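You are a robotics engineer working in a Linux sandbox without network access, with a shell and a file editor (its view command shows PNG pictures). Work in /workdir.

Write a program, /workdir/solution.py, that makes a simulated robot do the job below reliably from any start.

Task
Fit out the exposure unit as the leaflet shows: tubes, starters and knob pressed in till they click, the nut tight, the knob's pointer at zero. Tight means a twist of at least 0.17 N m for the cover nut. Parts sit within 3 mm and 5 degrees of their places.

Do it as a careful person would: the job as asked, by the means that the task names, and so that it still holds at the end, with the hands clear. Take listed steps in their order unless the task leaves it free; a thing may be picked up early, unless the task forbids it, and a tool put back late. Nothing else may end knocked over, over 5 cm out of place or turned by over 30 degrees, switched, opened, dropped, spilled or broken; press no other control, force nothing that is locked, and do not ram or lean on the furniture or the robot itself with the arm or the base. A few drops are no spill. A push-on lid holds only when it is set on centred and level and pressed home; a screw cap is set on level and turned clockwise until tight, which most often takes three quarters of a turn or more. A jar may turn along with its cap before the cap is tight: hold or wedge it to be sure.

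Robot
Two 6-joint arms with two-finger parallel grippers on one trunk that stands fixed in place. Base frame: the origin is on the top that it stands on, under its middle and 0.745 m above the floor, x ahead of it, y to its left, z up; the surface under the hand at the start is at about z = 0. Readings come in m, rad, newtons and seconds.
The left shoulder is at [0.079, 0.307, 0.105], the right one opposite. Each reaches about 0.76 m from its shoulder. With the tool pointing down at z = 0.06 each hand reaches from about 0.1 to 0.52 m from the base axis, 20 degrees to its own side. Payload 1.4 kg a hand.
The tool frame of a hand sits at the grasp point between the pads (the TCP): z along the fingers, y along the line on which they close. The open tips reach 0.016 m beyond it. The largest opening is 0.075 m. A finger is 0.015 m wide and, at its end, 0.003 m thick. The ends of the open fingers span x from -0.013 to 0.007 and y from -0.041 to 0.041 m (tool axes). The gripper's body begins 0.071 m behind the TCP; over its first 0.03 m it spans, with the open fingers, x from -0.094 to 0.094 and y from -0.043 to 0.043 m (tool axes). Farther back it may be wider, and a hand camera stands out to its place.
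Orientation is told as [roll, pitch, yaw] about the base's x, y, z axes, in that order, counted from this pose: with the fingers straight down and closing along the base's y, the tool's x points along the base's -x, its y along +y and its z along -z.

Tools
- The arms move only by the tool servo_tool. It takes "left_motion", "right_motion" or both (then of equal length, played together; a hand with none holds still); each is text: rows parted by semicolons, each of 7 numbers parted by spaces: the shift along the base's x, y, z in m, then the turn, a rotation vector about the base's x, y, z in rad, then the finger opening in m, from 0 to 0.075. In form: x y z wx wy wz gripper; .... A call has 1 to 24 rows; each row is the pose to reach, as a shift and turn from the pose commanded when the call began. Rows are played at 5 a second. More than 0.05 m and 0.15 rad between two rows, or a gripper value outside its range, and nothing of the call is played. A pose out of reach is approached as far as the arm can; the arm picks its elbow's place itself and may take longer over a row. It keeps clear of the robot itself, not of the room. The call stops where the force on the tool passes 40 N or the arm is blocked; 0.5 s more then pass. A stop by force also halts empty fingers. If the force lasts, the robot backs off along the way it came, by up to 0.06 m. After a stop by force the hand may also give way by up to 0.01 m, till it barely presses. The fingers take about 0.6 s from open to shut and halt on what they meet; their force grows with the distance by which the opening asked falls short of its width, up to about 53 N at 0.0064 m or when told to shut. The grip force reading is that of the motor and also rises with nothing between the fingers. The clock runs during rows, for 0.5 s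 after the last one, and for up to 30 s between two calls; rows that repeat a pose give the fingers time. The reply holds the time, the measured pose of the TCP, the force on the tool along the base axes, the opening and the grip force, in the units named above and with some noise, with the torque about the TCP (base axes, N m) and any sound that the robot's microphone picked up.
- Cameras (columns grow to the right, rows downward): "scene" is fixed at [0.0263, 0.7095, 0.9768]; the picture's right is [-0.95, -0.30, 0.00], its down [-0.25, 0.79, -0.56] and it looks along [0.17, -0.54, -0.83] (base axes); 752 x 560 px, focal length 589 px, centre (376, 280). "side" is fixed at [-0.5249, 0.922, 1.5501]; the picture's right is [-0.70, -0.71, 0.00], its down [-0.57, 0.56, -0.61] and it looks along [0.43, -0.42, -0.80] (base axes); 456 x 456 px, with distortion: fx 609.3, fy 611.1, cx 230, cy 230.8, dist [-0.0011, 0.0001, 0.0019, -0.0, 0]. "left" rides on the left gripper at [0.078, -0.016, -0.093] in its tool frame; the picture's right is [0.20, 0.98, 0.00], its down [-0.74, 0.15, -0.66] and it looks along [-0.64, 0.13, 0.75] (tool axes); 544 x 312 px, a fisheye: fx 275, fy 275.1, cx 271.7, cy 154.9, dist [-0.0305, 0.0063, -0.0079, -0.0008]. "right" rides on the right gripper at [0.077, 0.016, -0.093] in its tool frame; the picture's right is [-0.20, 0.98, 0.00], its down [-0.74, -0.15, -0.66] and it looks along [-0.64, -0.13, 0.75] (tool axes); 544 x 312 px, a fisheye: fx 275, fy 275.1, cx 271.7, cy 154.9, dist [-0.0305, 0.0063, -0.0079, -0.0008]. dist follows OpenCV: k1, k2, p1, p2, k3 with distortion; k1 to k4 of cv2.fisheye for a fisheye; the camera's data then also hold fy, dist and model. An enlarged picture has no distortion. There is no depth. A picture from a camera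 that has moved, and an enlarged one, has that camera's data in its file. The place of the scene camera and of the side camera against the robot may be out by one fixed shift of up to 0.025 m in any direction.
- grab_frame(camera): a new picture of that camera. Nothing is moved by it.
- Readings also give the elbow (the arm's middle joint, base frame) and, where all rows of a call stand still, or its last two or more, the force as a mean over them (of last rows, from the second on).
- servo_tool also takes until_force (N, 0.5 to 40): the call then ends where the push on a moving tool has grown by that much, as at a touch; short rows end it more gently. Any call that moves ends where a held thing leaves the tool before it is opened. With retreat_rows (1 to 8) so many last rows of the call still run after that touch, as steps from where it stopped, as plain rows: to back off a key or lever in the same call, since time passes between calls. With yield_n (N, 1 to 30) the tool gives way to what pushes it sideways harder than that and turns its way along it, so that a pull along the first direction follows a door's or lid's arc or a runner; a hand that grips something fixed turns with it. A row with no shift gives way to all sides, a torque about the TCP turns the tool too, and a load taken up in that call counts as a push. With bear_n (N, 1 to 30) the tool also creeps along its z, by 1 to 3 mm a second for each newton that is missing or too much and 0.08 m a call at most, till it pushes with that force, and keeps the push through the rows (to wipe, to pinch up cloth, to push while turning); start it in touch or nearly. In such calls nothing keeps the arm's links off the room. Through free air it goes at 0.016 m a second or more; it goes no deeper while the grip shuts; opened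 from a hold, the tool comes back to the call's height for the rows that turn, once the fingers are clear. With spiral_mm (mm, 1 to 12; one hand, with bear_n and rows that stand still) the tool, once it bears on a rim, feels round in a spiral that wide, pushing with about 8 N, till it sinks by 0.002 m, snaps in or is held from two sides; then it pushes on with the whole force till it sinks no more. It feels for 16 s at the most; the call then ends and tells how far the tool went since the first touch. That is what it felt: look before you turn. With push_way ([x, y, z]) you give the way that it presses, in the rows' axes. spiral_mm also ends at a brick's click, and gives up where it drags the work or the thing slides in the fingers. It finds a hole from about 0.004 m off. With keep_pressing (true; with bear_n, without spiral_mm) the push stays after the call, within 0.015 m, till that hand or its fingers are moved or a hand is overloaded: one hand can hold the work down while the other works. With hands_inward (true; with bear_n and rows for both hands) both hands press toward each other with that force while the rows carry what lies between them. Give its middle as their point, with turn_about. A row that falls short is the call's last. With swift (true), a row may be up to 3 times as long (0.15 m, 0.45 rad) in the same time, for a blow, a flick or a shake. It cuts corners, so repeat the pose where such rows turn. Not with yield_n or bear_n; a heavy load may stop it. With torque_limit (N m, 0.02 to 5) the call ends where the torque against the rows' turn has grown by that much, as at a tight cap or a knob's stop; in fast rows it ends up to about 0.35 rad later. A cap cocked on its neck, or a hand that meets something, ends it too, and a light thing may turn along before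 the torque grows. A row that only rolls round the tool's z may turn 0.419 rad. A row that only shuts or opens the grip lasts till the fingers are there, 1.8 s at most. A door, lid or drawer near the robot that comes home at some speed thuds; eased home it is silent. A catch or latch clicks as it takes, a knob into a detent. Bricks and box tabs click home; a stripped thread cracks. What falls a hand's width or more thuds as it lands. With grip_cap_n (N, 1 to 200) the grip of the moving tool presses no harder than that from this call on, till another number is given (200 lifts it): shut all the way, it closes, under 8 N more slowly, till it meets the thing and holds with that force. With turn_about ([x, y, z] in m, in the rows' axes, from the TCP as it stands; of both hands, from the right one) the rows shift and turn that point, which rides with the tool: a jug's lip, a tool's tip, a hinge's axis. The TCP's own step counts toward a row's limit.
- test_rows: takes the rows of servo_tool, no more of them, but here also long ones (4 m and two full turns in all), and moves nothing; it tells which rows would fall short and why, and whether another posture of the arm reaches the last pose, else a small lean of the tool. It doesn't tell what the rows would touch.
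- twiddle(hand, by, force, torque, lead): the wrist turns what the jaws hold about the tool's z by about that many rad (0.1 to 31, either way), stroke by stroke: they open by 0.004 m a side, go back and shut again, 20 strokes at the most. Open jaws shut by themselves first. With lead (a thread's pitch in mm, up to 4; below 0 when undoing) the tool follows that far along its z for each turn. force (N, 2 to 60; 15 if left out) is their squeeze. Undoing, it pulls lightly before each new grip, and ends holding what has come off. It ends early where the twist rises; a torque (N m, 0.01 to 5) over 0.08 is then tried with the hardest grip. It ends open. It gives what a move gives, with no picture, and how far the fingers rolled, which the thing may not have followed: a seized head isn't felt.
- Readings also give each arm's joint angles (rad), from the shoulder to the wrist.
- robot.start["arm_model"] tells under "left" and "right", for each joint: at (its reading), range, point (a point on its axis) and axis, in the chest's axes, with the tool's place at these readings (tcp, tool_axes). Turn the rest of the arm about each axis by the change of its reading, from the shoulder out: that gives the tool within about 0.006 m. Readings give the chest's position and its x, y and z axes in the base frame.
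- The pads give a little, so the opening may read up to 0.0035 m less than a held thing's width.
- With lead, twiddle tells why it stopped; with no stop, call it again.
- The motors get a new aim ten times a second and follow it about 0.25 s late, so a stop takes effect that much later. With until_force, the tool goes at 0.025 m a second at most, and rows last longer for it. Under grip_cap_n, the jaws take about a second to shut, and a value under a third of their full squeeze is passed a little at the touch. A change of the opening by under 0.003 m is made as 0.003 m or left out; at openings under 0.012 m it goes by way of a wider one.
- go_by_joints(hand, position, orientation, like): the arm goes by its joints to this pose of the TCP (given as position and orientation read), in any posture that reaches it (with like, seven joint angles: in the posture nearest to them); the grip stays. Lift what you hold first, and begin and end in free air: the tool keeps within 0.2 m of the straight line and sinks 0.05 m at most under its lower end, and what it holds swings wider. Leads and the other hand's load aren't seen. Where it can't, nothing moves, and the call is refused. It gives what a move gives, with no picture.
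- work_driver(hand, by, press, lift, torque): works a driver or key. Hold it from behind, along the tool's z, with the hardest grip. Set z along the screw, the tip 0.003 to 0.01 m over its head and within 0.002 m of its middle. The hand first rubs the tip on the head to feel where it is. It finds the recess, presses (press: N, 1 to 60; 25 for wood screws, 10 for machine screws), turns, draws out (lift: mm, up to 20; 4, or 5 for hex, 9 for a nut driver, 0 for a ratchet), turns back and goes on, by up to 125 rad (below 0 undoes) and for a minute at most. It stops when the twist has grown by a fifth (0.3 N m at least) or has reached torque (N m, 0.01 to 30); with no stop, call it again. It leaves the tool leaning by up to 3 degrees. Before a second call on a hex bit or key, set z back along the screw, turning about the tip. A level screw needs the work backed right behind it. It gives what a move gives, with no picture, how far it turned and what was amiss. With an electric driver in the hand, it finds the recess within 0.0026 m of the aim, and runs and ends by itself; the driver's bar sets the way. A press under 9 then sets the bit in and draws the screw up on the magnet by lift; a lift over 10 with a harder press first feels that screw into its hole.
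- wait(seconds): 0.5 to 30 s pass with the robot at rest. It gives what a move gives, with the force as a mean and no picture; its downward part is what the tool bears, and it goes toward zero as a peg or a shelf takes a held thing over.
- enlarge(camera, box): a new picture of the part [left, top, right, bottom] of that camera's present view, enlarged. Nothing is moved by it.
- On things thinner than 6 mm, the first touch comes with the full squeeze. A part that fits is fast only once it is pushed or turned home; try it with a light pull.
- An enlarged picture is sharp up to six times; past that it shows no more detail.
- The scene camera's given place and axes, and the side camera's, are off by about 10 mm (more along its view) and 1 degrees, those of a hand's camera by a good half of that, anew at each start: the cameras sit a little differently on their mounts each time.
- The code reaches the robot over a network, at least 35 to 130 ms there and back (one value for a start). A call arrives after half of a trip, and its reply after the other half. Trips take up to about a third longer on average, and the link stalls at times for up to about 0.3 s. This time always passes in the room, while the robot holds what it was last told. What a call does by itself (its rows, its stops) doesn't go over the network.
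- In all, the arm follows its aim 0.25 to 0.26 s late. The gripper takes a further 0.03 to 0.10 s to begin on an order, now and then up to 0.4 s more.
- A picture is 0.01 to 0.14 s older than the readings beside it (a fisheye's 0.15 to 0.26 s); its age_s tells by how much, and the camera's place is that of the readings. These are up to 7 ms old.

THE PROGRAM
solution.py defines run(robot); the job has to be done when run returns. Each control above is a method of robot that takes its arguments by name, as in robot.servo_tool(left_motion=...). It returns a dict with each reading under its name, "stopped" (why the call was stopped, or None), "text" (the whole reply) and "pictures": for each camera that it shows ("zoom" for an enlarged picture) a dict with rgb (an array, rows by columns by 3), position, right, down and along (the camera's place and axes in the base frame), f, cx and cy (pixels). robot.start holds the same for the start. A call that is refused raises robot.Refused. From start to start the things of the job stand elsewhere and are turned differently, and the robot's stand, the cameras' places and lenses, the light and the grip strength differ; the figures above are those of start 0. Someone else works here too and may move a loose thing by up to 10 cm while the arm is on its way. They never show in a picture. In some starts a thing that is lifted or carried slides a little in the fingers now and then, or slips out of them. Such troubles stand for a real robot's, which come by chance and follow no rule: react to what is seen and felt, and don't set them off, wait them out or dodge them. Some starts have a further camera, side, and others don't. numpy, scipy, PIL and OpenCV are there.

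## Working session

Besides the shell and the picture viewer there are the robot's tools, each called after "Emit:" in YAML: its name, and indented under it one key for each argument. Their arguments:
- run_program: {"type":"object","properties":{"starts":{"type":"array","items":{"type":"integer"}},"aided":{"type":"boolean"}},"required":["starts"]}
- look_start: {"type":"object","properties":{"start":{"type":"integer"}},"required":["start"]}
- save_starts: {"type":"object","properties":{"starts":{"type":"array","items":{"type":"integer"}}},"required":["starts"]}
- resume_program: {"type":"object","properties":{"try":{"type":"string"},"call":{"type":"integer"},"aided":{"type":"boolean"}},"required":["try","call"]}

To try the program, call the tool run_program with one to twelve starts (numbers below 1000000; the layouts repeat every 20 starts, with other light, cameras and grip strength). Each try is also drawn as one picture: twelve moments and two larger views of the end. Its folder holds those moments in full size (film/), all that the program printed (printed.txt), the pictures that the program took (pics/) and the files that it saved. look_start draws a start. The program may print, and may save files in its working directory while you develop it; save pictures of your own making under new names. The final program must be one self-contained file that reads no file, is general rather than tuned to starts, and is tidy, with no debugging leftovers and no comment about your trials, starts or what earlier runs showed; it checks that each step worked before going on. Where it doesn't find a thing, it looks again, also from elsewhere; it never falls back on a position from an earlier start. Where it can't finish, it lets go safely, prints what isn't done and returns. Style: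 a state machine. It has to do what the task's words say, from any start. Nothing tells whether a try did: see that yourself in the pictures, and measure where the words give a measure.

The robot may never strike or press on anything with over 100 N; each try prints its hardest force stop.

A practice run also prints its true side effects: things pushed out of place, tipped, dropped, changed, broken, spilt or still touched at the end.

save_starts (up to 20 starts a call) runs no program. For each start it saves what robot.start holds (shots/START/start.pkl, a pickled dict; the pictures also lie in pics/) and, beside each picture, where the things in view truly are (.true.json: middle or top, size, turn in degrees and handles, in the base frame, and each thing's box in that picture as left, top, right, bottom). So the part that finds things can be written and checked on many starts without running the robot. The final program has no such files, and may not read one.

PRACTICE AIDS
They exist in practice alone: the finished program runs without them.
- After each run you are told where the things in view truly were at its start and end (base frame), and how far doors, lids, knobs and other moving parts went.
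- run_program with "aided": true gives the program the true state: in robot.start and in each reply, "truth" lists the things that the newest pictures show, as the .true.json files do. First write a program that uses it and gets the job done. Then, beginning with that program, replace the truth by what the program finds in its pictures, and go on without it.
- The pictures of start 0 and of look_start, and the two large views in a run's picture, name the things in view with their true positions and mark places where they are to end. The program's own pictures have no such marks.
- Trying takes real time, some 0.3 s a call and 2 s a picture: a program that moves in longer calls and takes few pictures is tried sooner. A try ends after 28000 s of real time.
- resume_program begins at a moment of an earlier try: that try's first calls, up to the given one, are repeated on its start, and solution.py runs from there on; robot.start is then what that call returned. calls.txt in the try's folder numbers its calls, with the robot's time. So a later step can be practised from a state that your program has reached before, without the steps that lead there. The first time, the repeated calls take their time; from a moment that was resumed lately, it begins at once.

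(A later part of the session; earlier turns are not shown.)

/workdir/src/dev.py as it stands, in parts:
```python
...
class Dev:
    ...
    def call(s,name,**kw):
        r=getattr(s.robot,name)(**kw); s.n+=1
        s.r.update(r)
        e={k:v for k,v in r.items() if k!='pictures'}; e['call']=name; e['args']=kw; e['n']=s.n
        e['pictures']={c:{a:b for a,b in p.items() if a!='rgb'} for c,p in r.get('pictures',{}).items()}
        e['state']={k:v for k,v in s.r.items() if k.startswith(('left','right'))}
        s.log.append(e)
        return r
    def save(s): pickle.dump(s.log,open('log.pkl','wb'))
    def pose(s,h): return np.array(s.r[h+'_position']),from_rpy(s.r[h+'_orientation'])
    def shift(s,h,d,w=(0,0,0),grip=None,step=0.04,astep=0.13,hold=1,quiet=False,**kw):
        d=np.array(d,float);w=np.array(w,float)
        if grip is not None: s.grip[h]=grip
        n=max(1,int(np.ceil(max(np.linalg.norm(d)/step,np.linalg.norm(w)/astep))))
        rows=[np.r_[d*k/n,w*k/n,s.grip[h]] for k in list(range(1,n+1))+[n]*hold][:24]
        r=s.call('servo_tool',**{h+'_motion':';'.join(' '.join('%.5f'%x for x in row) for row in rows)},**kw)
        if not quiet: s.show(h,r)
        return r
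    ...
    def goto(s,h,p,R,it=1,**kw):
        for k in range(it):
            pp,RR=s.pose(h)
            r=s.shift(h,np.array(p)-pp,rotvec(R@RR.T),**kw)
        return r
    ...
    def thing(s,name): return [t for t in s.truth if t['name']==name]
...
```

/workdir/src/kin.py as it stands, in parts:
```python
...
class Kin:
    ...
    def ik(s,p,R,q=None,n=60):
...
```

```bash
cd /workdir; cat > src/a_base.py <<'EOF'
import copy
import itertools

import cv2
import numpy as np
from scipy import ndimage
from scipy.spatial.transform import Rotation

# ---------------------------------------------------------------- rigid motions

DEG = np.pi / 180
EX, EY, EZ = np.eye(3)
DOWN = np.diag([-1.0, 1.0, -1.0])
norm = np.linalg.norm


def rot(v):
    return cv2.Rodrigues(np.asarray(v, float))[0]


def rotvec(R):
    return Rotation.from_matrix(R).as_rotvec()


def unit(v):
    return v / (norm(v, axis=-1, keepdims=True) + 1e-12)


def wrap(angle, period=2 * np.pi):
    return (angle + period / 2) % period - period / 2


def pose(p=(0, 0, 0), R=None, yaw=0.0):
    T = np.eye(4)
    T[:3, :3] = rot(EZ * yaw) if R is None else R
    T[:3, 3] = p
    return T


def inv(T):
    return pose(-T[:3, :3].T @ T[:3, 3], T[:3, :3].T)


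def apply(T, P):
    return np.asarray(P, float) @ T[:3, :3].T + T[:3, 3]


def moved(T, shift=(0, 0, 0), turn=(0, 0, 0)):
    """T shifted, and turned about its own origin, along the axes of the outer frame."""
    return pose(T[:3, 3] + shift, rot(turn) @ T[:3, :3])


def gap(A, B):
    """The shift and turn that take pose B to pose A."""
    return np.r_[A[:3, 3] - B[:3, 3], rotvec(A[:3, :3] @ B[:3, :3].T)]


def yaw_of(T):
    return np.arctan2(T[1, 0], T[0, 0])


def squared_up(R):
    u, _, v = np.linalg.svd(R)
    return u @ v


def turn_onto(a, b):
    """The shortest rotation that takes direction a to direction b."""
    axis = np.cross(a, b)
    return rot(unit(axis) * np.arctan2(norm(axis), a @ b))


def spread(shift, turn, R=np.eye(3)):
    """Covariance of a pose from its deviations (m, degrees) along the axes R."""
    S = np.r_[np.broadcast_to(shift, 3), np.broadcast_to(turn, 3) * DEG]
    B = np.kron(np.eye(2), R)
    return B @ np.diag(S ** 2) @ B.T


def lever(arm):
    """Maps a shift and turn at one point to those of a point that lies `arm` from it."""
    B = np.eye(6)
    B[:3, 3:] = np.cross(np.eye(3), arm).T
    return B


EOF
cat > src/b_vision.py <<'EOF'
# ---------------------------------------------------------------- pictures and model fitting

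GROUND, BLUE, WHITE, BLACK, STEEL, GREEN, RED, BRASS, VIOLET, HAND = range(10)
PAINT = np.array([(150, 138, 118), (65, 90, 125), (235, 230, 222), (50, 50, 50), (150, 148, 145), (45, 140, 75),
                  (205, 40, 40), (175, 125, 25), (180, 165, 220), (50, 50, 50)], float)
CHANNELS = np.array([[1 / 3, 1 / 3, 1 / 3], [-1, 0, 1], [-0.6, 1.2, -0.6]])


class View:
    """A picture with its camera. `T` is the camera's pose as far as it is known."""

    def __init__(self, picture):
        self.rgb = np.asarray(picture["rgb"])
        axes = np.array([picture["right"], picture["down"], picture["along"]], float).T
        self.T = pose(picture["position"], squared_up(axes))
        self.f = np.array([picture["f"], picture.get("fy", picture["f"])], float)
        self.c = np.array([picture["cx"], picture["cy"]], float) - 0.5
        self.k = np.array(picture["dist"], float) if picture.get("model") == "fisheye" else None
        self.size = np.array(self.rgb.shape[1::-1])
        self.channels = (self.rgb.astype(np.float32) @ CHANNELS.T).astype(np.float32)
        self.cover = []
        self.slopes = {}

    def bend(self, angle):
        return angle * (1 + sum(k * angle ** (2 * i + 2) for i, k in enumerate(self.k)))

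    def project(self, P):
        X = (P - self.T[:3, 3]) @ self.T[:3, :3]
        if self.k is None:
            return X[..., :2] / np.maximum(X[..., 2:], 1e-4) * self.f + self.c
        r = norm(X[..., :2], axis=-1, keepdims=True) + 1e-12
        return X[..., :2] / r * self.bend(np.minimum(np.arctan2(r, X[..., 2:]), 1.4)) * self.f + self.c

    def rays(self, uv):
        m = (np.asarray(uv, float) - self.c) / self.f
        if self.k is not None:
            r = norm(m, axis=-1, keepdims=True) + 1e-12
            angles = np.linspace(0, 1.4, 200)
            m = m / r * np.tan(np.interp(r, self.bend(angles), angles))
        return unit(np.concatenate([m, np.ones_like(m[..., :1])], -1)) @ self.T[:3, :3].T

    def on_level(self, uv, z):
        """Where the rays through these pixels meet the level plane at height z."""
        d = self.rays(uv)
        return self.T[:3, 3] + d * ((z - self.T[2, 3]) / np.minimum(d[..., 2:], -1e-3))

    def inside(self, uv, margin=3):
        ok = np.all((uv >= margin) & (uv <= self.size - 1 - margin), axis=-1)
        if self.k is not None:
            ok &= norm((uv - self.c) / self.f, axis=-1) < 0.98
        return ok

    def pixel_size(self, p):
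        return norm(p - self.T[:3, 3]) / self.f[0]

    def slope(self, blur):
        """Colour gradients (rows, columns, direction, channel), scaled to read as the height of a step."""
        if blur not in self.slopes:
            soft = cv2.GaussianBlur(self.channels, (0, 0), blur)
            both = [cv2.Sobel(soft, cv2.CV_32F, dx, 1 - dx, ksize=1) for dx in (1, 0)]
            self.slopes = {blur: np.stack(both, 2) * (1.25 * blur)}
        return self.slopes[blur]


class Shape:
    """A rigid model: boxes (x0, x1, y0, y1, z0, z1, paint) and rounds along z (x, y, r, bore, z0, z1, paint)."""

    def __init__(self, boxes=(), rounds=()):
        self.boxes = np.array(boxes, float).reshape(-1, 7)
        self.rounds = np.array(rounds, float).reshape(-1, 7)
        self.lo = np.minimum(self.boxes[:, 0:6:2], self.boxes[:, 1:6:2])
        self.hi = np.maximum(self.boxes[:, 0:6:2], self.boxes[:, 1:6:2])

    def cast(self, eye, d):
        """Depth, paint and surface normal that the rays d from eye meet first."""
        depth, paint, normal = np.full(len(d), np.inf), np.zeros(len(d), int), np.zeros_like(d)
        d = np.where(np.abs(d) < 1e-9, 1e-9, d)
        rows = np.arange(len(d))

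        def take(t, valid, colour, n):
            nearer = valid & (t > 0) & (t < depth)
            depth[nearer], paint[nearer], normal[nearer] = t[nearer], colour, n[nearer]

        for lo, hi, colour in zip(self.lo, self.hi, self.boxes[:, 6]):
            a, b = (lo - eye) / d, (hi - eye) / d
            enter = np.minimum(a, b)
            face = enter.argmax(1)
            t = enter[rows, face]
            take(t, t <= np.maximum(a, b).min(1), colour, -np.sign(d) * np.eye(3)[face])
        for x, y, r, bore, z0, z1, colour in self.rounds:
            e = eye[:2] - (x, y)
            a, b = (d[:, :2] ** 2).sum(1), d[:, :2] @ e
            for radius, side in ((r, 1), (bore, -1))[:1 + (bore > 0)]:
                root = b * b - a * (e @ e - radius ** 2)
                t = (-b - side * np.sqrt(np.abs(root))) / a
                z = eye[2] + t * d[:, 2]
                n = np.c_[side * (e + t[:, None] * d[:, :2]) / radius, np.zeros(len(d))]
                take(t, (root > 0) & (z > z0) & (z < z1), colour, n)
            t = (np.where(d[:, 2] < 0, z1, z0) - eye[2]) / d[:, 2]
            off = norm(e + t[:, None] * d[:, :2], axis=1)
            take(t, (off < r) & (off >= bore), colour, -np.sign(d) * EZ)
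        return depth, paint, normal

    def edges(self, eye, step):
        """Points, about `step` apart, and directions on all that may show as an edge from eye."""
        P, D = [], []

        def line(a, b):
            n = int(np.clip(round(norm(b - a) / step), 0, 60))
            P.append(a + np.outer((np.arange(n) + 0.5) / max(n, 1), b - a))
            D.append(np.tile(unit(b - a), (n, 1)))

        for lo, hi in zip(self.lo, self.hi):
            for k, i, j in itertools.product(range(3), (0, 1), (0, 1)):
                a = np.where(np.roll([0, i, j], k), hi, lo)
                line(a, a + np.eye(3)[k] * (hi - lo))
        for x, y, r, bore, z0, z1, _ in self.rounds:
            for radius, z in itertools.product((r, bore)[:1 + (bore > 0)], (z0, z1)):
                a = np.linspace(0, 2 * np.pi, int(np.clip(2 * np.pi * radius / step, 8, 48)), endpoint=False)
                P.append(np.c_[x + radius * np.cos(a), y + radius * np.sin(a), np.full(len(a), z)])
                D.append(np.c_[-np.sin(a), np.cos(a), 0 * a])
            e = eye[:2] - (x, y)
            for side in (-1, 1) if norm(e) > r else ():
                a = np.arctan2(e[1], e[0]) + side * np.arccos(r / norm(e))
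                foot = np.array([x + r * np.cos(a), y + r * np.sin(a), z0])
                line(foot, foot + EZ * (z1 - z0))
        return np.vstack(P), np.vstack(D)


def cast_all(bodies, eye, d):
    depth, paint, normal = np.full(len(d), np.inf), np.zeros(len(d), int), np.tile(EZ, (len(d), 1))
    for shape, T in bodies:
        t, colour, n = shape.cast(apply(inv(T), eye), d @ T[:3, :3])
        nearer = t < depth
        depth[nearer], paint[nearer], normal[nearer] = t[nearer], colour[nearer], n[nearer] @ T[:3, :3].T
    return depth, paint, normal


class Outline:
    """The edge points of a shape that a view shows, with the change of colour to expect across each."""

    def __init__(self, view, shape, T, others=(), spacing=7, clip=True):
        eye = view.T[:3, 3]
        P, D = shape.edges(apply(inv(T), eye), spacing * view.pixel_size(T[:3, 3]))
        W = apply(T, P)
        uv = view.project(W)
        along = (view.project(W + 1e-4 * D @ T[:3, :3].T) - uv) / 1e-4
        reach = norm(W - eye, axis=1)
        keep = ((W - eye) @ view.T[:3, 2] > 0.02) & (norm(along, axis=1) * reach > 0.25 * view.f[0])
        self.total = int(keep.sum())
        if clip:
            keep &= view.inside(uv)
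        P, uv, reach, n = P[keep], uv[keep], reach[keep], unit(along[keep]) @ [[0, 1], [-1, 0]]
        bodies = [(shape, T), *others, *view.cover]
        (ta, pa, na), (tb, pb, nb) = (cast_all(bodies, eye, view.rays(uv + s * n)) for s in (-0.3, 0.3))
        slack = 2.5 * reach / view.f[0]
        seen = (np.abs(np.minimum(ta, tb) - reach) < slack) & (pa != HAND) & (pb != HAND)
        deep = np.abs(np.minimum(ta, 9) - np.minimum(tb, 9)) > 4 * slack
        keep = seen & ((pa != pb) | ((na * nb).sum(1) < 0.6) | deep)
        _, first = np.unique(np.round(P * 5000), axis=0, return_index=True)
        keep &= np.isin(np.arange(len(P)), first)
        self.view, self.P, self.n = view, P[keep], n[keep]
        pa, pb, na, nb = pa[keep], pb[keep], na[keep], nb[keep]
        a, b = (PAINT[p] * (0.55 + 0.45 * np.maximum(m[:, 2:], 0)) @ CHANNELS.T for p, m in ((pa, na), (pb, nb)))
        change = b - a
        vague = ((pa == GROUND) | (pb == GROUND)) & (pa != BLACK) & (pb != BLACK)
        change[vague, 0] *= 0.25
        self.signed = (norm(change, axis=1) > 28) & (pa != STEEL) & (pb != STEEL) & ((pa != pb) | (pa == WHITE))
        self.change = unit(change)
        self.weight = np.where(self.signed, 1.0, 0.6)

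    def response(self, step):
        """How much the colour steps (points, ..., channel) look like each point's edge, from 0 to 1."""
        extra = (slice(None),) + (None,) * (step.ndim - 2)
        size = np.where(self.signed[extra], np.maximum((step * self.change[extra]).sum(-1), 0), norm(step, axis=-1))
        return size ** 2 / (size ** 2 + np.where(self.signed, 22.0, 14.0)[extra] ** 2), size

    def score(self, T, shifts, blur):
        """The mean response with the shape at T moved by each of the shifts."""
        uv = self.view.project(apply(T, self.P)[:, None] + shifts[None])
        u, v = np.moveaxis(np.clip(np.rint(uv), 0, self.view.size - 1).astype(int), -1, 0)
        slope = self.view.slope(blur)[v, u]
        step = slope[:, :, 0] * self.n[:, :1, None] + slope[:, :, 1] * self.n[:, 1:, None]
        good = np.where(self.view.inside(uv), self.response(step)[0], 0.25)
        return self.weight @ good / max(self.weight.sum(), 8)

    def candidates(self, T, width):
        """Edges found across each point within `width` pixels: their offsets and strengths."""
        uv = self.view.project(apply(T, self.P))
        s = np.arange(-width - 2.0, width + 2.1, 0.5)
        across = uv[:, None] + s[None, :, None] * self.n[:, None]
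        tangent = (self.n @ [[0, -1], [1, 0]])[:, None]
        colour = sum(cv2.remap(self.view.channels, (across + t * tangent).astype(np.float32), None, cv2.INTER_LINEAR,
                               borderMode=cv2.BORDER_REPLICATE) for t in (-2, -1, 0, 1, 2)) / 5
        good, size = self.response(ndimage.gaussian_filter1d(colour, 1.6, axis=1, order=1) * 6.0)
        left, middle, right = size[:, :-2], size[:, 1:-1], size[:, 2:]
        peak = (middle > left) & (middle >= right)
        offset = s[1:-1] + 0.25 * (left - right) / np.where(peak, left - 2 * middle + right, -1e9)
        return offset, np.where(peak, good[:, 1:-1], 0)

    def jacobian(self, T):
        W = apply(T, self.P)
        uv = self.view.project(W)
        push = np.stack([((self.view.project(W + 1e-5 * e) - uv) * self.n).sum(1) / 1e-5 for e in np.eye(3)], 1)
        return np.c_[push, np.cross(W - T[:3, 3], push)]


class Fit:
    """A shape's pose refined on the edges in some views, from a guess T with covariance `prior`."""

    def __init__(self, views, shape, T, prior, others=(), widths=(12, 6, 3, 1.5, 1), spacing=7, centre=None):
        belief = np.linalg.inv(prior + 1e-12 * np.eye(6))
        centre = T if centre is None else centre
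        self.T, self.cov, self.support, self.points = T, prior, 0.0, 0
        for width in widths:
            outlines = [o for o in (Outline(v, shape, self.T, others, spacing) for v in views) if len(o.P)]
            if not outlines:
                self.support, self.points = 0.0, 0
                return
            found = [o.candidates(self.T, int(np.ceil(2.5 * width))) for o in outlines]
            offset, strength = (np.vstack(part) for part in zip(*found))
            J = np.vstack([o.jacobian(self.T) for o in outlines])
            weight = np.concatenate([o.weight for o in outlines])
            drift, step = gap(self.T, centre), np.zeros(6)
            for sigma in width * np.array([1, 1, 0.8, 0.8, 0.6, 0.6]):
                near = strength * np.exp(-0.5 * ((offset - (J @ step)[:, None]) / sigma) ** 2)
                sure = near.sum(1)
                target = (near * offset).sum(1) / (sure + 1e-9)
                w = weight * sure / (sure + 0.25) / (sigma + 0.5) ** 2 * min(1.0, 80 / len(J))
                H = J.T @ (J * w[:, None]) + belief
                step = np.linalg.solve(H, J.T @ (w * target) - belief @ drift)
            self.T, self.cov = moved(self.T, step[:3], step[3:]), np.linalg.inv(H)
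            close = strength * np.exp(-0.5 * ((offset - (J @ step)[:, None]) / 1.5) ** 2)
            self.support, self.points = float(weight @ close.max(1) / weight.sum()), len(J)


def search(view, shape, poses, shifts, blur, others=(), keep=1, spacing=10):
    """The best few of all poses combined with all shifts, each with its score."""
    found = []
    for T in poses:
        outline = Outline(view, shape, T, others, spacing, clip=False)
        if len(outline.P):
            scores = np.concatenate([outline.score(T, part, blur) for part in np.array_split(shifts, 1 + len(shifts) // 800)])
            found.append((scores.max(), moved(T, shifts[scores.argmax()])))
    return sorted(found, key=lambda entry: -entry[0])[:keep]


def grid(reach, step, a=EX, b=EY):
    """Shifts that fill a disc in the plane of a and b."""
    ticks = np.arange(-np.ceil(reach / step), np.ceil(reach / step) + 1) * step
    return np.array([u * a + v * b for u in ticks for v in ticks if np.hypot(u, v) <= reach + step / 2])


EOF
cat > devlib.py <<'EOF'
import sys, json, pickle, glob, os, time
for _f in sorted(glob.glob('/workdir/src/[a-z]_*.py')):
    exec(compile(open(_f).read(),_f,'exec'))
from PIL import Image
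np.set_printoptions(precision=4,suppress=True,linewidth=170)
def load(f):
    f=f.replace('.png','')
    j=json.load(open(f+'.json')); j['rgb']=np.array(Image.open(f+'.png').convert('RGB')); return View(j)
def overlay(view, bodies, scale=1, spacing=3, others=()):
    im=cv2.resize(view.rgb,None,fx=scale,fy=scale,interpolation=cv2.INTER_CUBIC)
    for k,(sh,T) in enumerate(bodies):
        o=Outline(view,sh,T,[b for i,b in enumerate(bodies) if i!=k]+list(others),spacing)
        for (u,v),s in zip((view.project(apply(T,o.P))+0.5)*scale-0.5,o.signed):
            cv2.circle(im,(int(round(u)),int(round(v))),0 if scale<2 else 1,(255,0,255) if s else (255,255,0),-1)
    return im
def sheet(ims,out,cols=2,labels=None):
    h=max(i.shape[0] for i in ims);w=max(i.shape[1] for i in ims)
    M=np.zeros((h*((len(ims)+cols-1)//cols),w*cols,3),np.uint8)
    for k,i in enumerate(ims):
        i=np.ascontiguousarray(i)
        if labels: cv2.putText(i,str(labels[k]),(4,14),cv2.FONT_HERSHEY_SIMPLEX,0.45,(255,255,0),1)
        M[(k//cols)*h:(k//cols)*h+i.shape[0],(k%cols)*w:(k%cols)*w+i.shape[1]]=i
    Image.fromarray(M).save(out)
EOF
cat > calib_unit.py <<'EOF'
exec(open('/workdir/devlib.py').read())
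from scipy.optimize import least_squares
P0=dict(H=0.0545,t=0.004,fl=0.004,d0=-0.0793,d1=-0.0833,lw=0.005,lz=0.0465,cw=0.008,cz=0.0494,hx1=0.029,hx2=0.067,hw=0.0117,hin=0.0077,hy0=0.094,hy1=0.112,hyi=0.107,hz=0.028,hf=0.018,yc=0.041,sy=-0.1223,s1=0.024,s2=0.070,sr=0.0145,sb=0.011,sz=0.014,sf=0.007,pr=0.003,pz=0.066)
def make(p):
    globals().update(p)
    b=[(-.1,.1,-.165,.165,0,fl,BLUE)]
    for s in (-1,1):
        b+=[(s*.1,s*(.1-t),-.165,.165,0,H,BLUE),(-.1,.1,s*.165,s*(.165-t),0,H,BLUE),(s*(.1-t),s*(.1-t-cw),d1,-.165+t,fl,cz,BLUE)]
    b+=[(-.1+t,.1-t,d0,d1,fl,H,BLUE),(-.1+t,.1-t,d0,d0+lw,fl,lz,BLUE),(-.1+t,.1-t,.165-t,.165-t-lw,fl,lz,BLUE)]
    for x in (-hx2,-hx1,hx1,hx2):
        for s in (-1,1):
            b+=[(x-hw,x+hw,yc+s*hy0,yc+s*hy1,fl,hf,WHITE),(x-hw,x+hw,yc+s*hyi,yc+s*hy1,fl,hz,WHITE)]
            b+=[(x+k*hin,x+k*hw,yc+s*hy0,yc+s*hy1,fl,hz,WHITE) for k in (-1,1)]
    r=[(0,sy,pr,0,fl,pz,STEEL)]
    for x in (-s2,-s1,s1,s2): r+=[(x,sy,sr,sb,fl,sz,WHITE),(x,sy,sb,0,fl,sf,WHITE)]
    return Shape(b,r)
sets=[([load(f'runs/003_start10/pics/{n:03d}_zoom') for n in (4,5,6,7,8,9,12)],pose((.38,.05,.009))),
      ([load(f'runs/002_start2/pics/{n:03d}_zoom') for n in (7,8,9,3)],pose((.38,.15,.009))),
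      ([load(f'runs/003_start10/pics/{n:03d}_zoom') for n in (22,)],pose((.38,.05,.009))),
      ([load(f'runs/003_start10/pics/{n:03d}_zoom') for n in (29,)],pose((.38,.05,.009)))]
if __name__=='__main__':
    S=make(P0); Ts=[];ims=[]
    for views,T in sets:
        v=views[-1] if len(views)!=4 else views[1]
        t0=time.time()
        px=v.pixel_size(T[:3,3])
        best=search(v,S,[moved(T,turn=v.T[:3,2]*a*DEG) for a in (-4,-2,0,2,4)],grid(0.04,3*px,v.T[:3,0],v.T[:3,1]),3,keep=2,spacing=16)
        t1=time.time()
        fits=[Fit(views,S,b[1],spread(0.02,3)) for b in best]
        f=max(fits,key=lambda f:f.support)
        print([b[0] for b in best],[f.support for f in fits],f.points,gap(f.T,T),t1-t0,time.time()-t1); Ts.append(f.T)
        ims.append(overlay(v,[(S,f.T)]))
    pickle.dump(Ts,open('/tmp/Ts.pkl','wb'))
    sheet(ims,'pics/m.png')
EOF
python3 calib_unit.py
```

```text
[np.float64(0.49424154319929287), np.float64(0.46567145122844106)] [0.5265087378264109, 0.5265719534354208] 5434 [ 0.0211 -0.0176  0.009  -0.0071 -0.0118 -0.0087] 4.059936046600342 6.257378339767456
[np.float64(0.5565175790745621), np.float64(0.4911427085145556)] [0.5762698488816392, 0.5759419082105317] 3546 [ 0.0179  0.0035 -0.008  -0.0109 -0.0025 -0.0035] 1.431379795074463 4.025991439819336
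[np.float64(0.3893752564448841), np.float64(0.3871284936353142)] [0.5199384711690692, 0.5206842539806575] 1055 [ 0.007  -0.0048 -0.0051 -0.0064  0.022  -0.0131] 1.4671275615692139 0.7750089168548584
[np.float64(0.7075007203682079), np.float64(0.687744351229857)] [0.6900036506372089, 0.6905291467787238] 621 [-0.0056  0.0022  0.0021  0.0022  0.0376  0.0132] 0.31224584579467773 0.6438164710998535
```

View /workdir/pics/m.png

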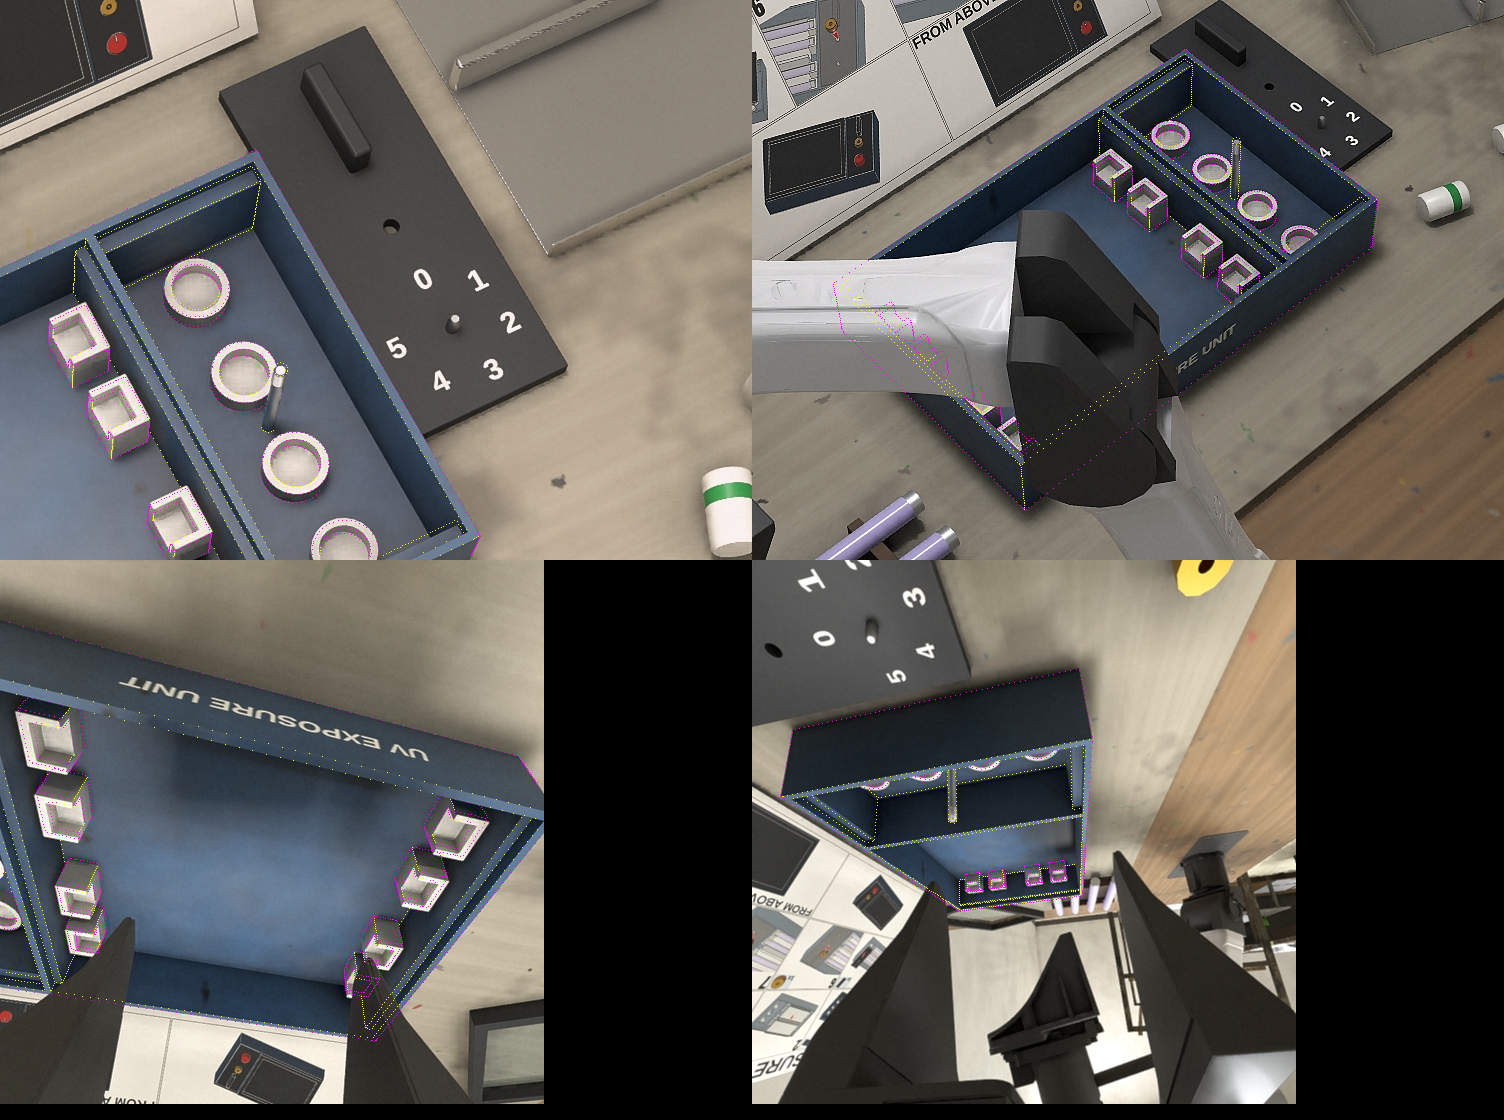

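```bash
cd /workdir; cat > exp2.py <<'EOF'
import time
def run(robot):
    D=Dev(robot); rng=np.random.default_rng(1)
    U=np.array(D.thing('exposure unit')[0]['centre'])
    K={h:Kin(robot.start['arm_model'][h],np.array(robot.start['chest position'])) for h in ('left','right')}
    pts=np.array([[x,y,z] for x in (-0.094,0.094) for y in (-0.045,0.045) for z in (-0.071,-0.1)]+[[0,0.04,0.016],[0,-0.04,0.016]])
    t0=time.time()
    def tour(h,n,sample):
        k=0
        while k<n:
            p,R=sample()
            q,e=K[h].ik(p,R)
            W=p+pts@R.T
            if e>1e-4 or W[:,2].min()<0.09 or W[:,0].max()>U[0]+0.17: continue
            pp,RR=D.pose(h)
            if np.linalg.norm(rotvec(R@RR.T))>1.3: continue
            cam=p+R@[0.078,0,-0.093]; a=R@[-0.64,0,0.75]; hit=cam+a*(0.03-cam[2])/a[2]
            if a[2]>-0.3 or abs(hit[0]-U[0])>0.13 or abs(hit[1]-U[1])>0.17: continue
            D.goto(h,p,R); k+=1
            D.call('enlarge',camera=h,box=[116,0,428,312])
    D.goto('left',[U[0]-0.07,U[1]+0.1,0.14],T(0,10))
    tour('left',16,lambda:(U+[rng.uniform(-.15,.07),rng.uniform(-.13,.15),rng.uniform(.07,.12)],T(rng.uniform(-100,80),rng.uniform(-5,25),rng.uniform(-15,15))))
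    print('time',time.time()-t0); t0=time.time()
    D.goto('left',[U[0]-0.07,U[1]+0.1,0.14],T(0,10))
    D.goto('left',[0.3,0.42,0.15],T(0,10))
    D.call('grab_frame',camera='left')
    tour('right',10,lambda:(U+[rng.uniform(-.15,.07),rng.uniform(-.25,-.05),rng.uniform(.07,.12)],T(rng.uniform(-20,110),rng.uniform(-5,25),rng.uniform(-15,15))))
    print('time',time.time()-t0); t0=time.time()
    D.goto('right',[0.3,-0.1,0.12],T(30,5),it=2)
    for d in ([.001,0,0],)*4+([-.001,0,0],)*6+([0,.001,0],)*4+([0,-.001,0],)*6+([0,0,.001],)*4+([0,0,-.001],)*6:
        D.shift('right',d)
    print('time',time.time()-t0); t0=time.time()
    D.save()
EOF
cat src/kin.py src/dev.py exp2.py > solution.py
```

```text
(no output)
```

Emit:
run_program:
  starts: [0,9]
  aided: true

```text
start 0: the program ran to its end; ended at 95 s after 88 calls; force stops 0; side effects: none; picture: runs/004_start0/film.png
truly, at the start (base frame, m): reflector middle [0.472, -0.3, 0.021], turned -106.0 degrees; timer cover middle [0.39, -0.117, 0.022], turned -90.0 degrees; framed pane middle [0.506, 0.464, 0.018], turned -87.0 degrees; cover nut middle [0.177, -0.223, 0.017], turned 39.0 degrees; timer knob middle [0.198, -0.288, 0.018], turned -22.0 degrees; ultraviolet tube middle [0.166, 0.425, 0.028], turned -90.0 degrees; lamp starter middle [0.289, -0.208, 0.02], turned -168.0 degrees; ultraviolet tube middle [0.202, 0.425, 0.028], turned -90.0 degrees; lamp starter middle [0.245, -0.229, 0.027], turned -90.0 degrees; ultraviolet tube middle [0.238, 0.425, 0.028], turned -90.0 degrees; lamp starter middle [0.248, -0.268, 0.02], turned -114.0 degrees; ultraviolet tube middle [0.274, 0.425, 0.028], turned -90.0 degrees; lamp starter middle [0.233, -0.361, 0.02], turned 162.0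 degrees; tube rest middle [0.22, 0.425, 0.018], turned -90.0 degrees; exposure unit job board middle [0.42, 0.1, 0.005], turned -90.0 degrees; exposure unit middle [0.33, 0.1, 0.042], turned -90.0 degrees
truly, at the end (base frame, m): reflector middle [0.472, -0.3, 0.021], turned -106.0 degrees; timer cover middle [0.39, -0.117, 0.022], turned -90.0 degrees; framed pane middle [0.506, 0.464, 0.018], turned -87.0 degrees; cover nut middle [0.177, -0.223, 0.017], turned 39.0 degrees; timer knob middle [0.198, -0.288, 0.018], turned -22.0 degrees; ultraviolet tube middle [0.166, 0.425, 0.028], turned -90.0 degrees; lamp starter middle [0.289, -0.208, 0.02], turned -168.0 degrees; ultraviolet tube middle [0.202, 0.425, 0.028], turned -90.0 degrees; lamp starter middle [0.245, -0.229, 0.027], turned -90.0 degrees; ultraviolet tube middle [0.238, 0.425, 0.028], turned -90.0 degrees; lamp starter middle [0.248, -0.268, 0.02], turned -114.0 degrees; ultraviolet tube middle [0.274, 0.425, 0.028], turned -90.0 degrees; lamp starter middle [0.233, -0.361, 0.02], turned 162.0 degrees; tube rest middle [0.22, 0.425, 0.018], turned -90.0 degrees; exposure unit middle [0.33, 0.1, 0.042], turned -90.0 degrees; exposure unit job board middle [0.42, 0.1, 0.005], turned -90.0 degrees
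, -0.089, 0.515] F [0.2, -0.2, -0.2] T [-0.01, -0.06, 0.05] g 0.075 0.0 
69 t 75.8 right [0.3028, -0.0971, 0.1211] [-0.007, -0.089, 0.515] F [-0.6, -0.2, -0.7] T [-0.07, -0.02, 0.03] g 0.075 0.0 
70 t 76.8 right [0.303, -0.097, 0.121] [-0.007, -0.088, 0.511] F [-0.6, -0.4, 0.8] T [-0.01, -0.07, 0.03] g 0.075 0.1 
71 t 77.8 right [0.3027, -0.0964, 0.1212] [-0.005, -0.087, 0.511] F [-0.5, -1.2, 0.1] T [0.0, -0.02, 0.04] g 0.075 0.1 
72 t 78.9 right [0.3022, -0.0959, 0.1212] [-0.005, -0.087, 0.511] F [-1.7, -1.7, -1.0] T [0.02, 0.0, 0.02] g 0.075 0.1 
73 t 79.9 right [0.3021, -0.0957, 0.1212] [-0.005, -0.087, 0.511] F [-0.8, -0.8, -1.0] T [-0.03, -0.03, 0.05] g 0.075 0.0 
74 t 80.9 right [0.3022, -0.0957, 0.1212] [-0.005, -0.087, 0.511] F [-0.3, -1.2, 0.0] T [-0.01, -0.04, 0.06] g 0.075 0.2 
75 t 81.9 right [0.3023, -0.0958, 0.1212] [-0.005, -0.087, 0.511] F [-0.4, 0.1, -0.1] T [-0.04, -0.07, 0.01] g 0.075 0.0 
76 t 83.0 right [0.3026, -0.0962, 0.1212] [-0.005, -0.088, 0.51] F [0.2, 1.7, 1.1] T [-0.02, -0.04, -0.02] g 0.075 0.0 
77 t 84.0 right [0.3028, -0.0968, 0.121] [-0.005, -0.088, 0.51] F [1.0, 1.3, 0.4] T [-0.03, -0.04, -0.02] g 0.075 0.1 
78 t 85.0 right [0.3032, -0.0973, 0.1209] [-0.005, -0.088, 0.508] F [0.7, 0.8, 1.4] T [-0.01, -0.06, 0.01] g 0.075 0.1 
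79 t 86.0 right [0.303, -0.0972, 0.1209] [-0.005, -0.088, 0.508] F [1.1, 0.6, 0.8] T [-0.01, -0.06, -0.01] g 0.075 0.0 
80 t 87.0 right [0.303, -0.0973, 0.1209] [-0.005, -0.088, 0.508] F [0.1, 0.9, 0.0] T [0.0, -0.05, 0.0] g 0.075 0.1 
81 t 88.1 right [0.3029, -0.0973, 0.1209] [-0.005, -0.088, 0.508] F [0.5, 0.8, 0.7] T [0.0, -0.04, -0.03] g 0.075 0.0 
82 t 89.1 right [0.3023, -0.0977, 0.1211] [-0.007, -0.084, 0.508] F [0.7, 0.0, 0.0] T [0.0, -0.03, -0.01] g 0.075 0.1 
83 t 90.1 right [0.3023, -0.0977, 0.1211] [-0.007, -0.084, 0.508] F [0.5, -0.4, -0.3] T [-0.01, 0.0, -0.03] g 0.075 0.2 
84 t 91.1 right [0.3021, -0.0975, 0.1211] [-0.006, -0.083, 0.508] F [1.0, -0.5, 0.5] T [-0.03, -0.03, -0.01] g 0.075 0.1 
85 t 92.2 right [0.3023, -0.0977, 0.1211] [-0.006, -0.083, 0.508] F [0.5, 0.1, -0.1] T [-0.05, -0.04, 0.01] g 0.075 0.1 
86 t 93.2 right [0.3021, -0.0975, 0.121] [-0.006, -0.083, 0.508] F [0.8, 0.9, 0.4] T [-0.01, -0.03, 0.02] g 0.075 0.0 
87 t 94.2 right [0.3022, -0.0978, 0.1209] [-0.006, -0.083, 0.508] F [0.6, 0.5, 1.5] T [-0.01, 0.0, -0.02] g 0.075 0.1 
88 t 95.2 right [0.3014, -0.0983, 0.1202] [-0.007, -0.081, 0.508] F [0.5, 0.5, 0.2] T [-0.01, 0.01, -0.02] g 0.075 0.1 
time 37.72162985801697

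start 9: the program ran to its end; ended at 90 s after 88 calls; force stops 0; side effects: none; picture: runs/004_start9/film.png
truly, at the start (base frame, m): reflector middle [0.503, -0.334, 0.021], turned -97.0 degrees; timer cover middle [0.44, -0.167, 0.022], turned -90.0 degrees; framed pane middle [0.506, 0.451, 0.018], turned -166.0 degrees; cover nut middle [0.203, -0.161, 0.017], turned 140.0 degrees; timer knob middle [0.241, -0.295, 0.018], turned -145.0 degrees; ultraviolet tube middle [0.216, 0.375, 0.028], turned -90.0 degrees; lamp starter middle [0.26, -0.161, 0.02], turned -169.0 degrees; ultraviolet tube middle [0.252, 0.375, 0.028], turned -90.0 degrees; lamp starter middle [0.337, -0.241, 0.02], turned -154.0 degrees; ultraviolet tube middle [0.288, 0.375, 0.028], turned -90.0 degrees; lamp starter middle [0.295, -0.333, 0.027], turned -90.0 degrees; ultraviolet tube middle [0.324, 0.375, 0.028], turned -90.0 degrees; lamp starter middle [0.26, -0.38, 0.02], turned 117.0 degrees; tube rest middle [0.27, 0.375, 0.018], turned -90.0 degrees; exposure unit middle [0.38, 0.05, 0.042], turned -90.0 degrees; exposure unit job board middle [0.47, 0.05, 0.005], turned -90.0 degrees
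truly, at the end (base frame, m): reflector middle [0.503, -0.334, 0.021], turned -97.0 degrees; timer cover middle [0.44, -0.167, 0.022], turned -90.0 degrees; framed pane middle [0.506, 0.451, 0.018], turned -166.0 degrees; cover nut middle [0.203, -0.161, 0.017], turned 140.0 degrees; timer knob middle [0.241, -0.295, 0.018], turned -145.0 degrees; ultraviolet tube middle [0.216, 0.375, 0.028], turned -90.0 degrees; lamp starter middle [0.26, -0.161, 0.02], turned -169.0 degrees; ultraviolet tube middle [0.252, 0.375, 0.028], turned -90.0 degrees; lamp starter middle [0.337, -0.241, 0.02], turned -154.0 degrees; ultraviolet tube middle [0.288, 0.375, 0.028], turned -90.0 degrees; lamp starter middle [0.295, -0.333, 0.027], turned -90.0 degrees; ultraviolet tube middle [0.324, 0.375, 0.028], turned -90.0 degrees; lamp starter middle [0.26, -0.38, 0.02], turned 117.0 degrees; tube rest middle [0.27, 0.375, 0.018], turned -90.0 degrees; exposure unit middle [0.38, 0.05, 0.042], turned -90.0 degrees; exposure unit job board middle [0.47, 0.05, 0.005], turned -90.0 degrees
[0.3027, -0.0979, 0.1206] [0.002, -0.096, 0.511] F [0.4, -0.1, 1.0] T [-0.04, 0.0, 0.03] g 0.075 0.1 
69 t 71.5 right [0.3023, -0.0975, 0.1205] [0.002, -0.096, 0.511] F [-0.7, -0.4, 1.0] T [-0.04, 0.01, 0.06] g 0.075 0.1 
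70 t 72.4 right [0.302, -0.0971, 0.1205] [0.002, -0.096, 0.51] F [0.0, -1.0, -0.6] T [-0.03, -0.01, 0.02] g 0.075 0.1 
71 t 73.4 right [0.3018, -0.0967, 0.1207] [0.004, -0.096, 0.51] F [-0.3, -1.5, 0.1] T [-0.06, 0.02, 0.02] g 0.075 0.2 
72 t 74.4 right [0.3016, -0.0964, 0.1206] [0.004, -0.096, 0.51] F [-0.8, -1.6, -0.3] T [-0.04, 0.03, 0.0] g 0.075 0.1 
73 t 75.3 right [0.3017, -0.0964, 0.1207] [0.004, -0.096, 0.51] F [0.6, 0.0, -0.6] T [-0.05, -0.02, 0.05] g 0.075 0.1 
74 t 76.3 right [0.3018, -0.0965, 0.1207] [0.004, -0.096, 0.51] F [0.3, -0.4, -0.3] T [-0.08, -0.02, -0.01] g 0.075 0.2 
75 t 77.3 right [0.3022, -0.0971, 0.1208] [0.004, -0.096, 0.508] F [-0.9, -0.1, 0.6] T [-0.07, 0.0, 0.0] g 0.075 0.1 
76 t 78.2 right [0.3025, -0.0974, 0.1209] [0.004, -0.096, 0.506] F [1.5, 1.2, 0.2] T [-0.04, 0.02, 0.03] g 0.075 0.1 
77 t 79.2 right [0.3025, -0.0975, 0.1208] [0.004, -0.096, 0.506] F [0.1, 1.1, 0.2] T [-0.08, -0.02, 0.0] g 0.075 0.1 
78 t 80.2 right [0.3028, -0.0977, 0.1209] [0.004, -0.098, 0.506] F [0.9, 0.0, 1.5] T [-0.07, -0.03, 0.0] g 0.075 0.0 
79 t 81.2 right [0.3027, -0.0978, 0.1209] [0.004, -0.096, 0.506] F [1.0, 0.8, 0.2] T [-0.07, 0.0, -0.02] g 0.075 0.0 
80 t 82.1 right [0.3027, -0.0978, 0.1209] [0.004, -0.096, 0.506] F [1.5, 0.5, -0.2] T [-0.05, 0.0, 0.04] g 0.075 0.1 
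81 t 83.1 right [0.3026, -0.0979, 0.1209] [0.004, -0.096, 0.506] F [-1.6, 0.2, -0.3] T [0.0, -0.04, -0.02] g 0.075 0.1 
82 t 84.1 right [0.3026, -0.0978, 0.121] [0.004, -0.096, 0.506] F [0.3, 0.3, -0.7] T [-0.03, -0.01, 0.03] g 0.075 0.1 
83 t 85.0 right [0.3026, -0.0978, 0.121] [0.005, -0.096, 0.506] F [0.7, 0.2, -0.7] T [-0.04, -0.03, -0.01] g 0.075 0.1 
84 t 86.0 right [0.3027, -0.0977, 0.121] [0.005, -0.098, 0.504] F [-0.3, 0.5, -0.1] T [-0.02, 0.0, 0.02] g 0.075 0.1 
85 t 87.0 right [0.3027, -0.0977, 0.1209] [0.005, -0.098, 0.504] F [0.0, 0.9, 1.1] T [-0.05, -0.01, 0.01] g 0.075 0.1 
86 t 87.9 right [0.3027, -0.0977, 0.1209] [0.005, -0.098, 0.504] F [1.6, 1.0, 1.6] T [-0.05, 0.01, 0.0] g 0.075 0.2 
87 t 88.9 right [0.3034, -0.0969, 0.1208] [0.006, -0.101, 0.504] F [1.0, 1.2, 1.1] T [-0.02, 0.0, -0.01] g 0.075 0.2 
88 t 89.9 right [0.3043, -0.0967, 0.1203] [0.005, -0.105, 0.504] F [1.3, 1.5, 2.6] T [-0.07, -0.06, 0.01] g 0.075 0.0 
time 33.54947066307068
```

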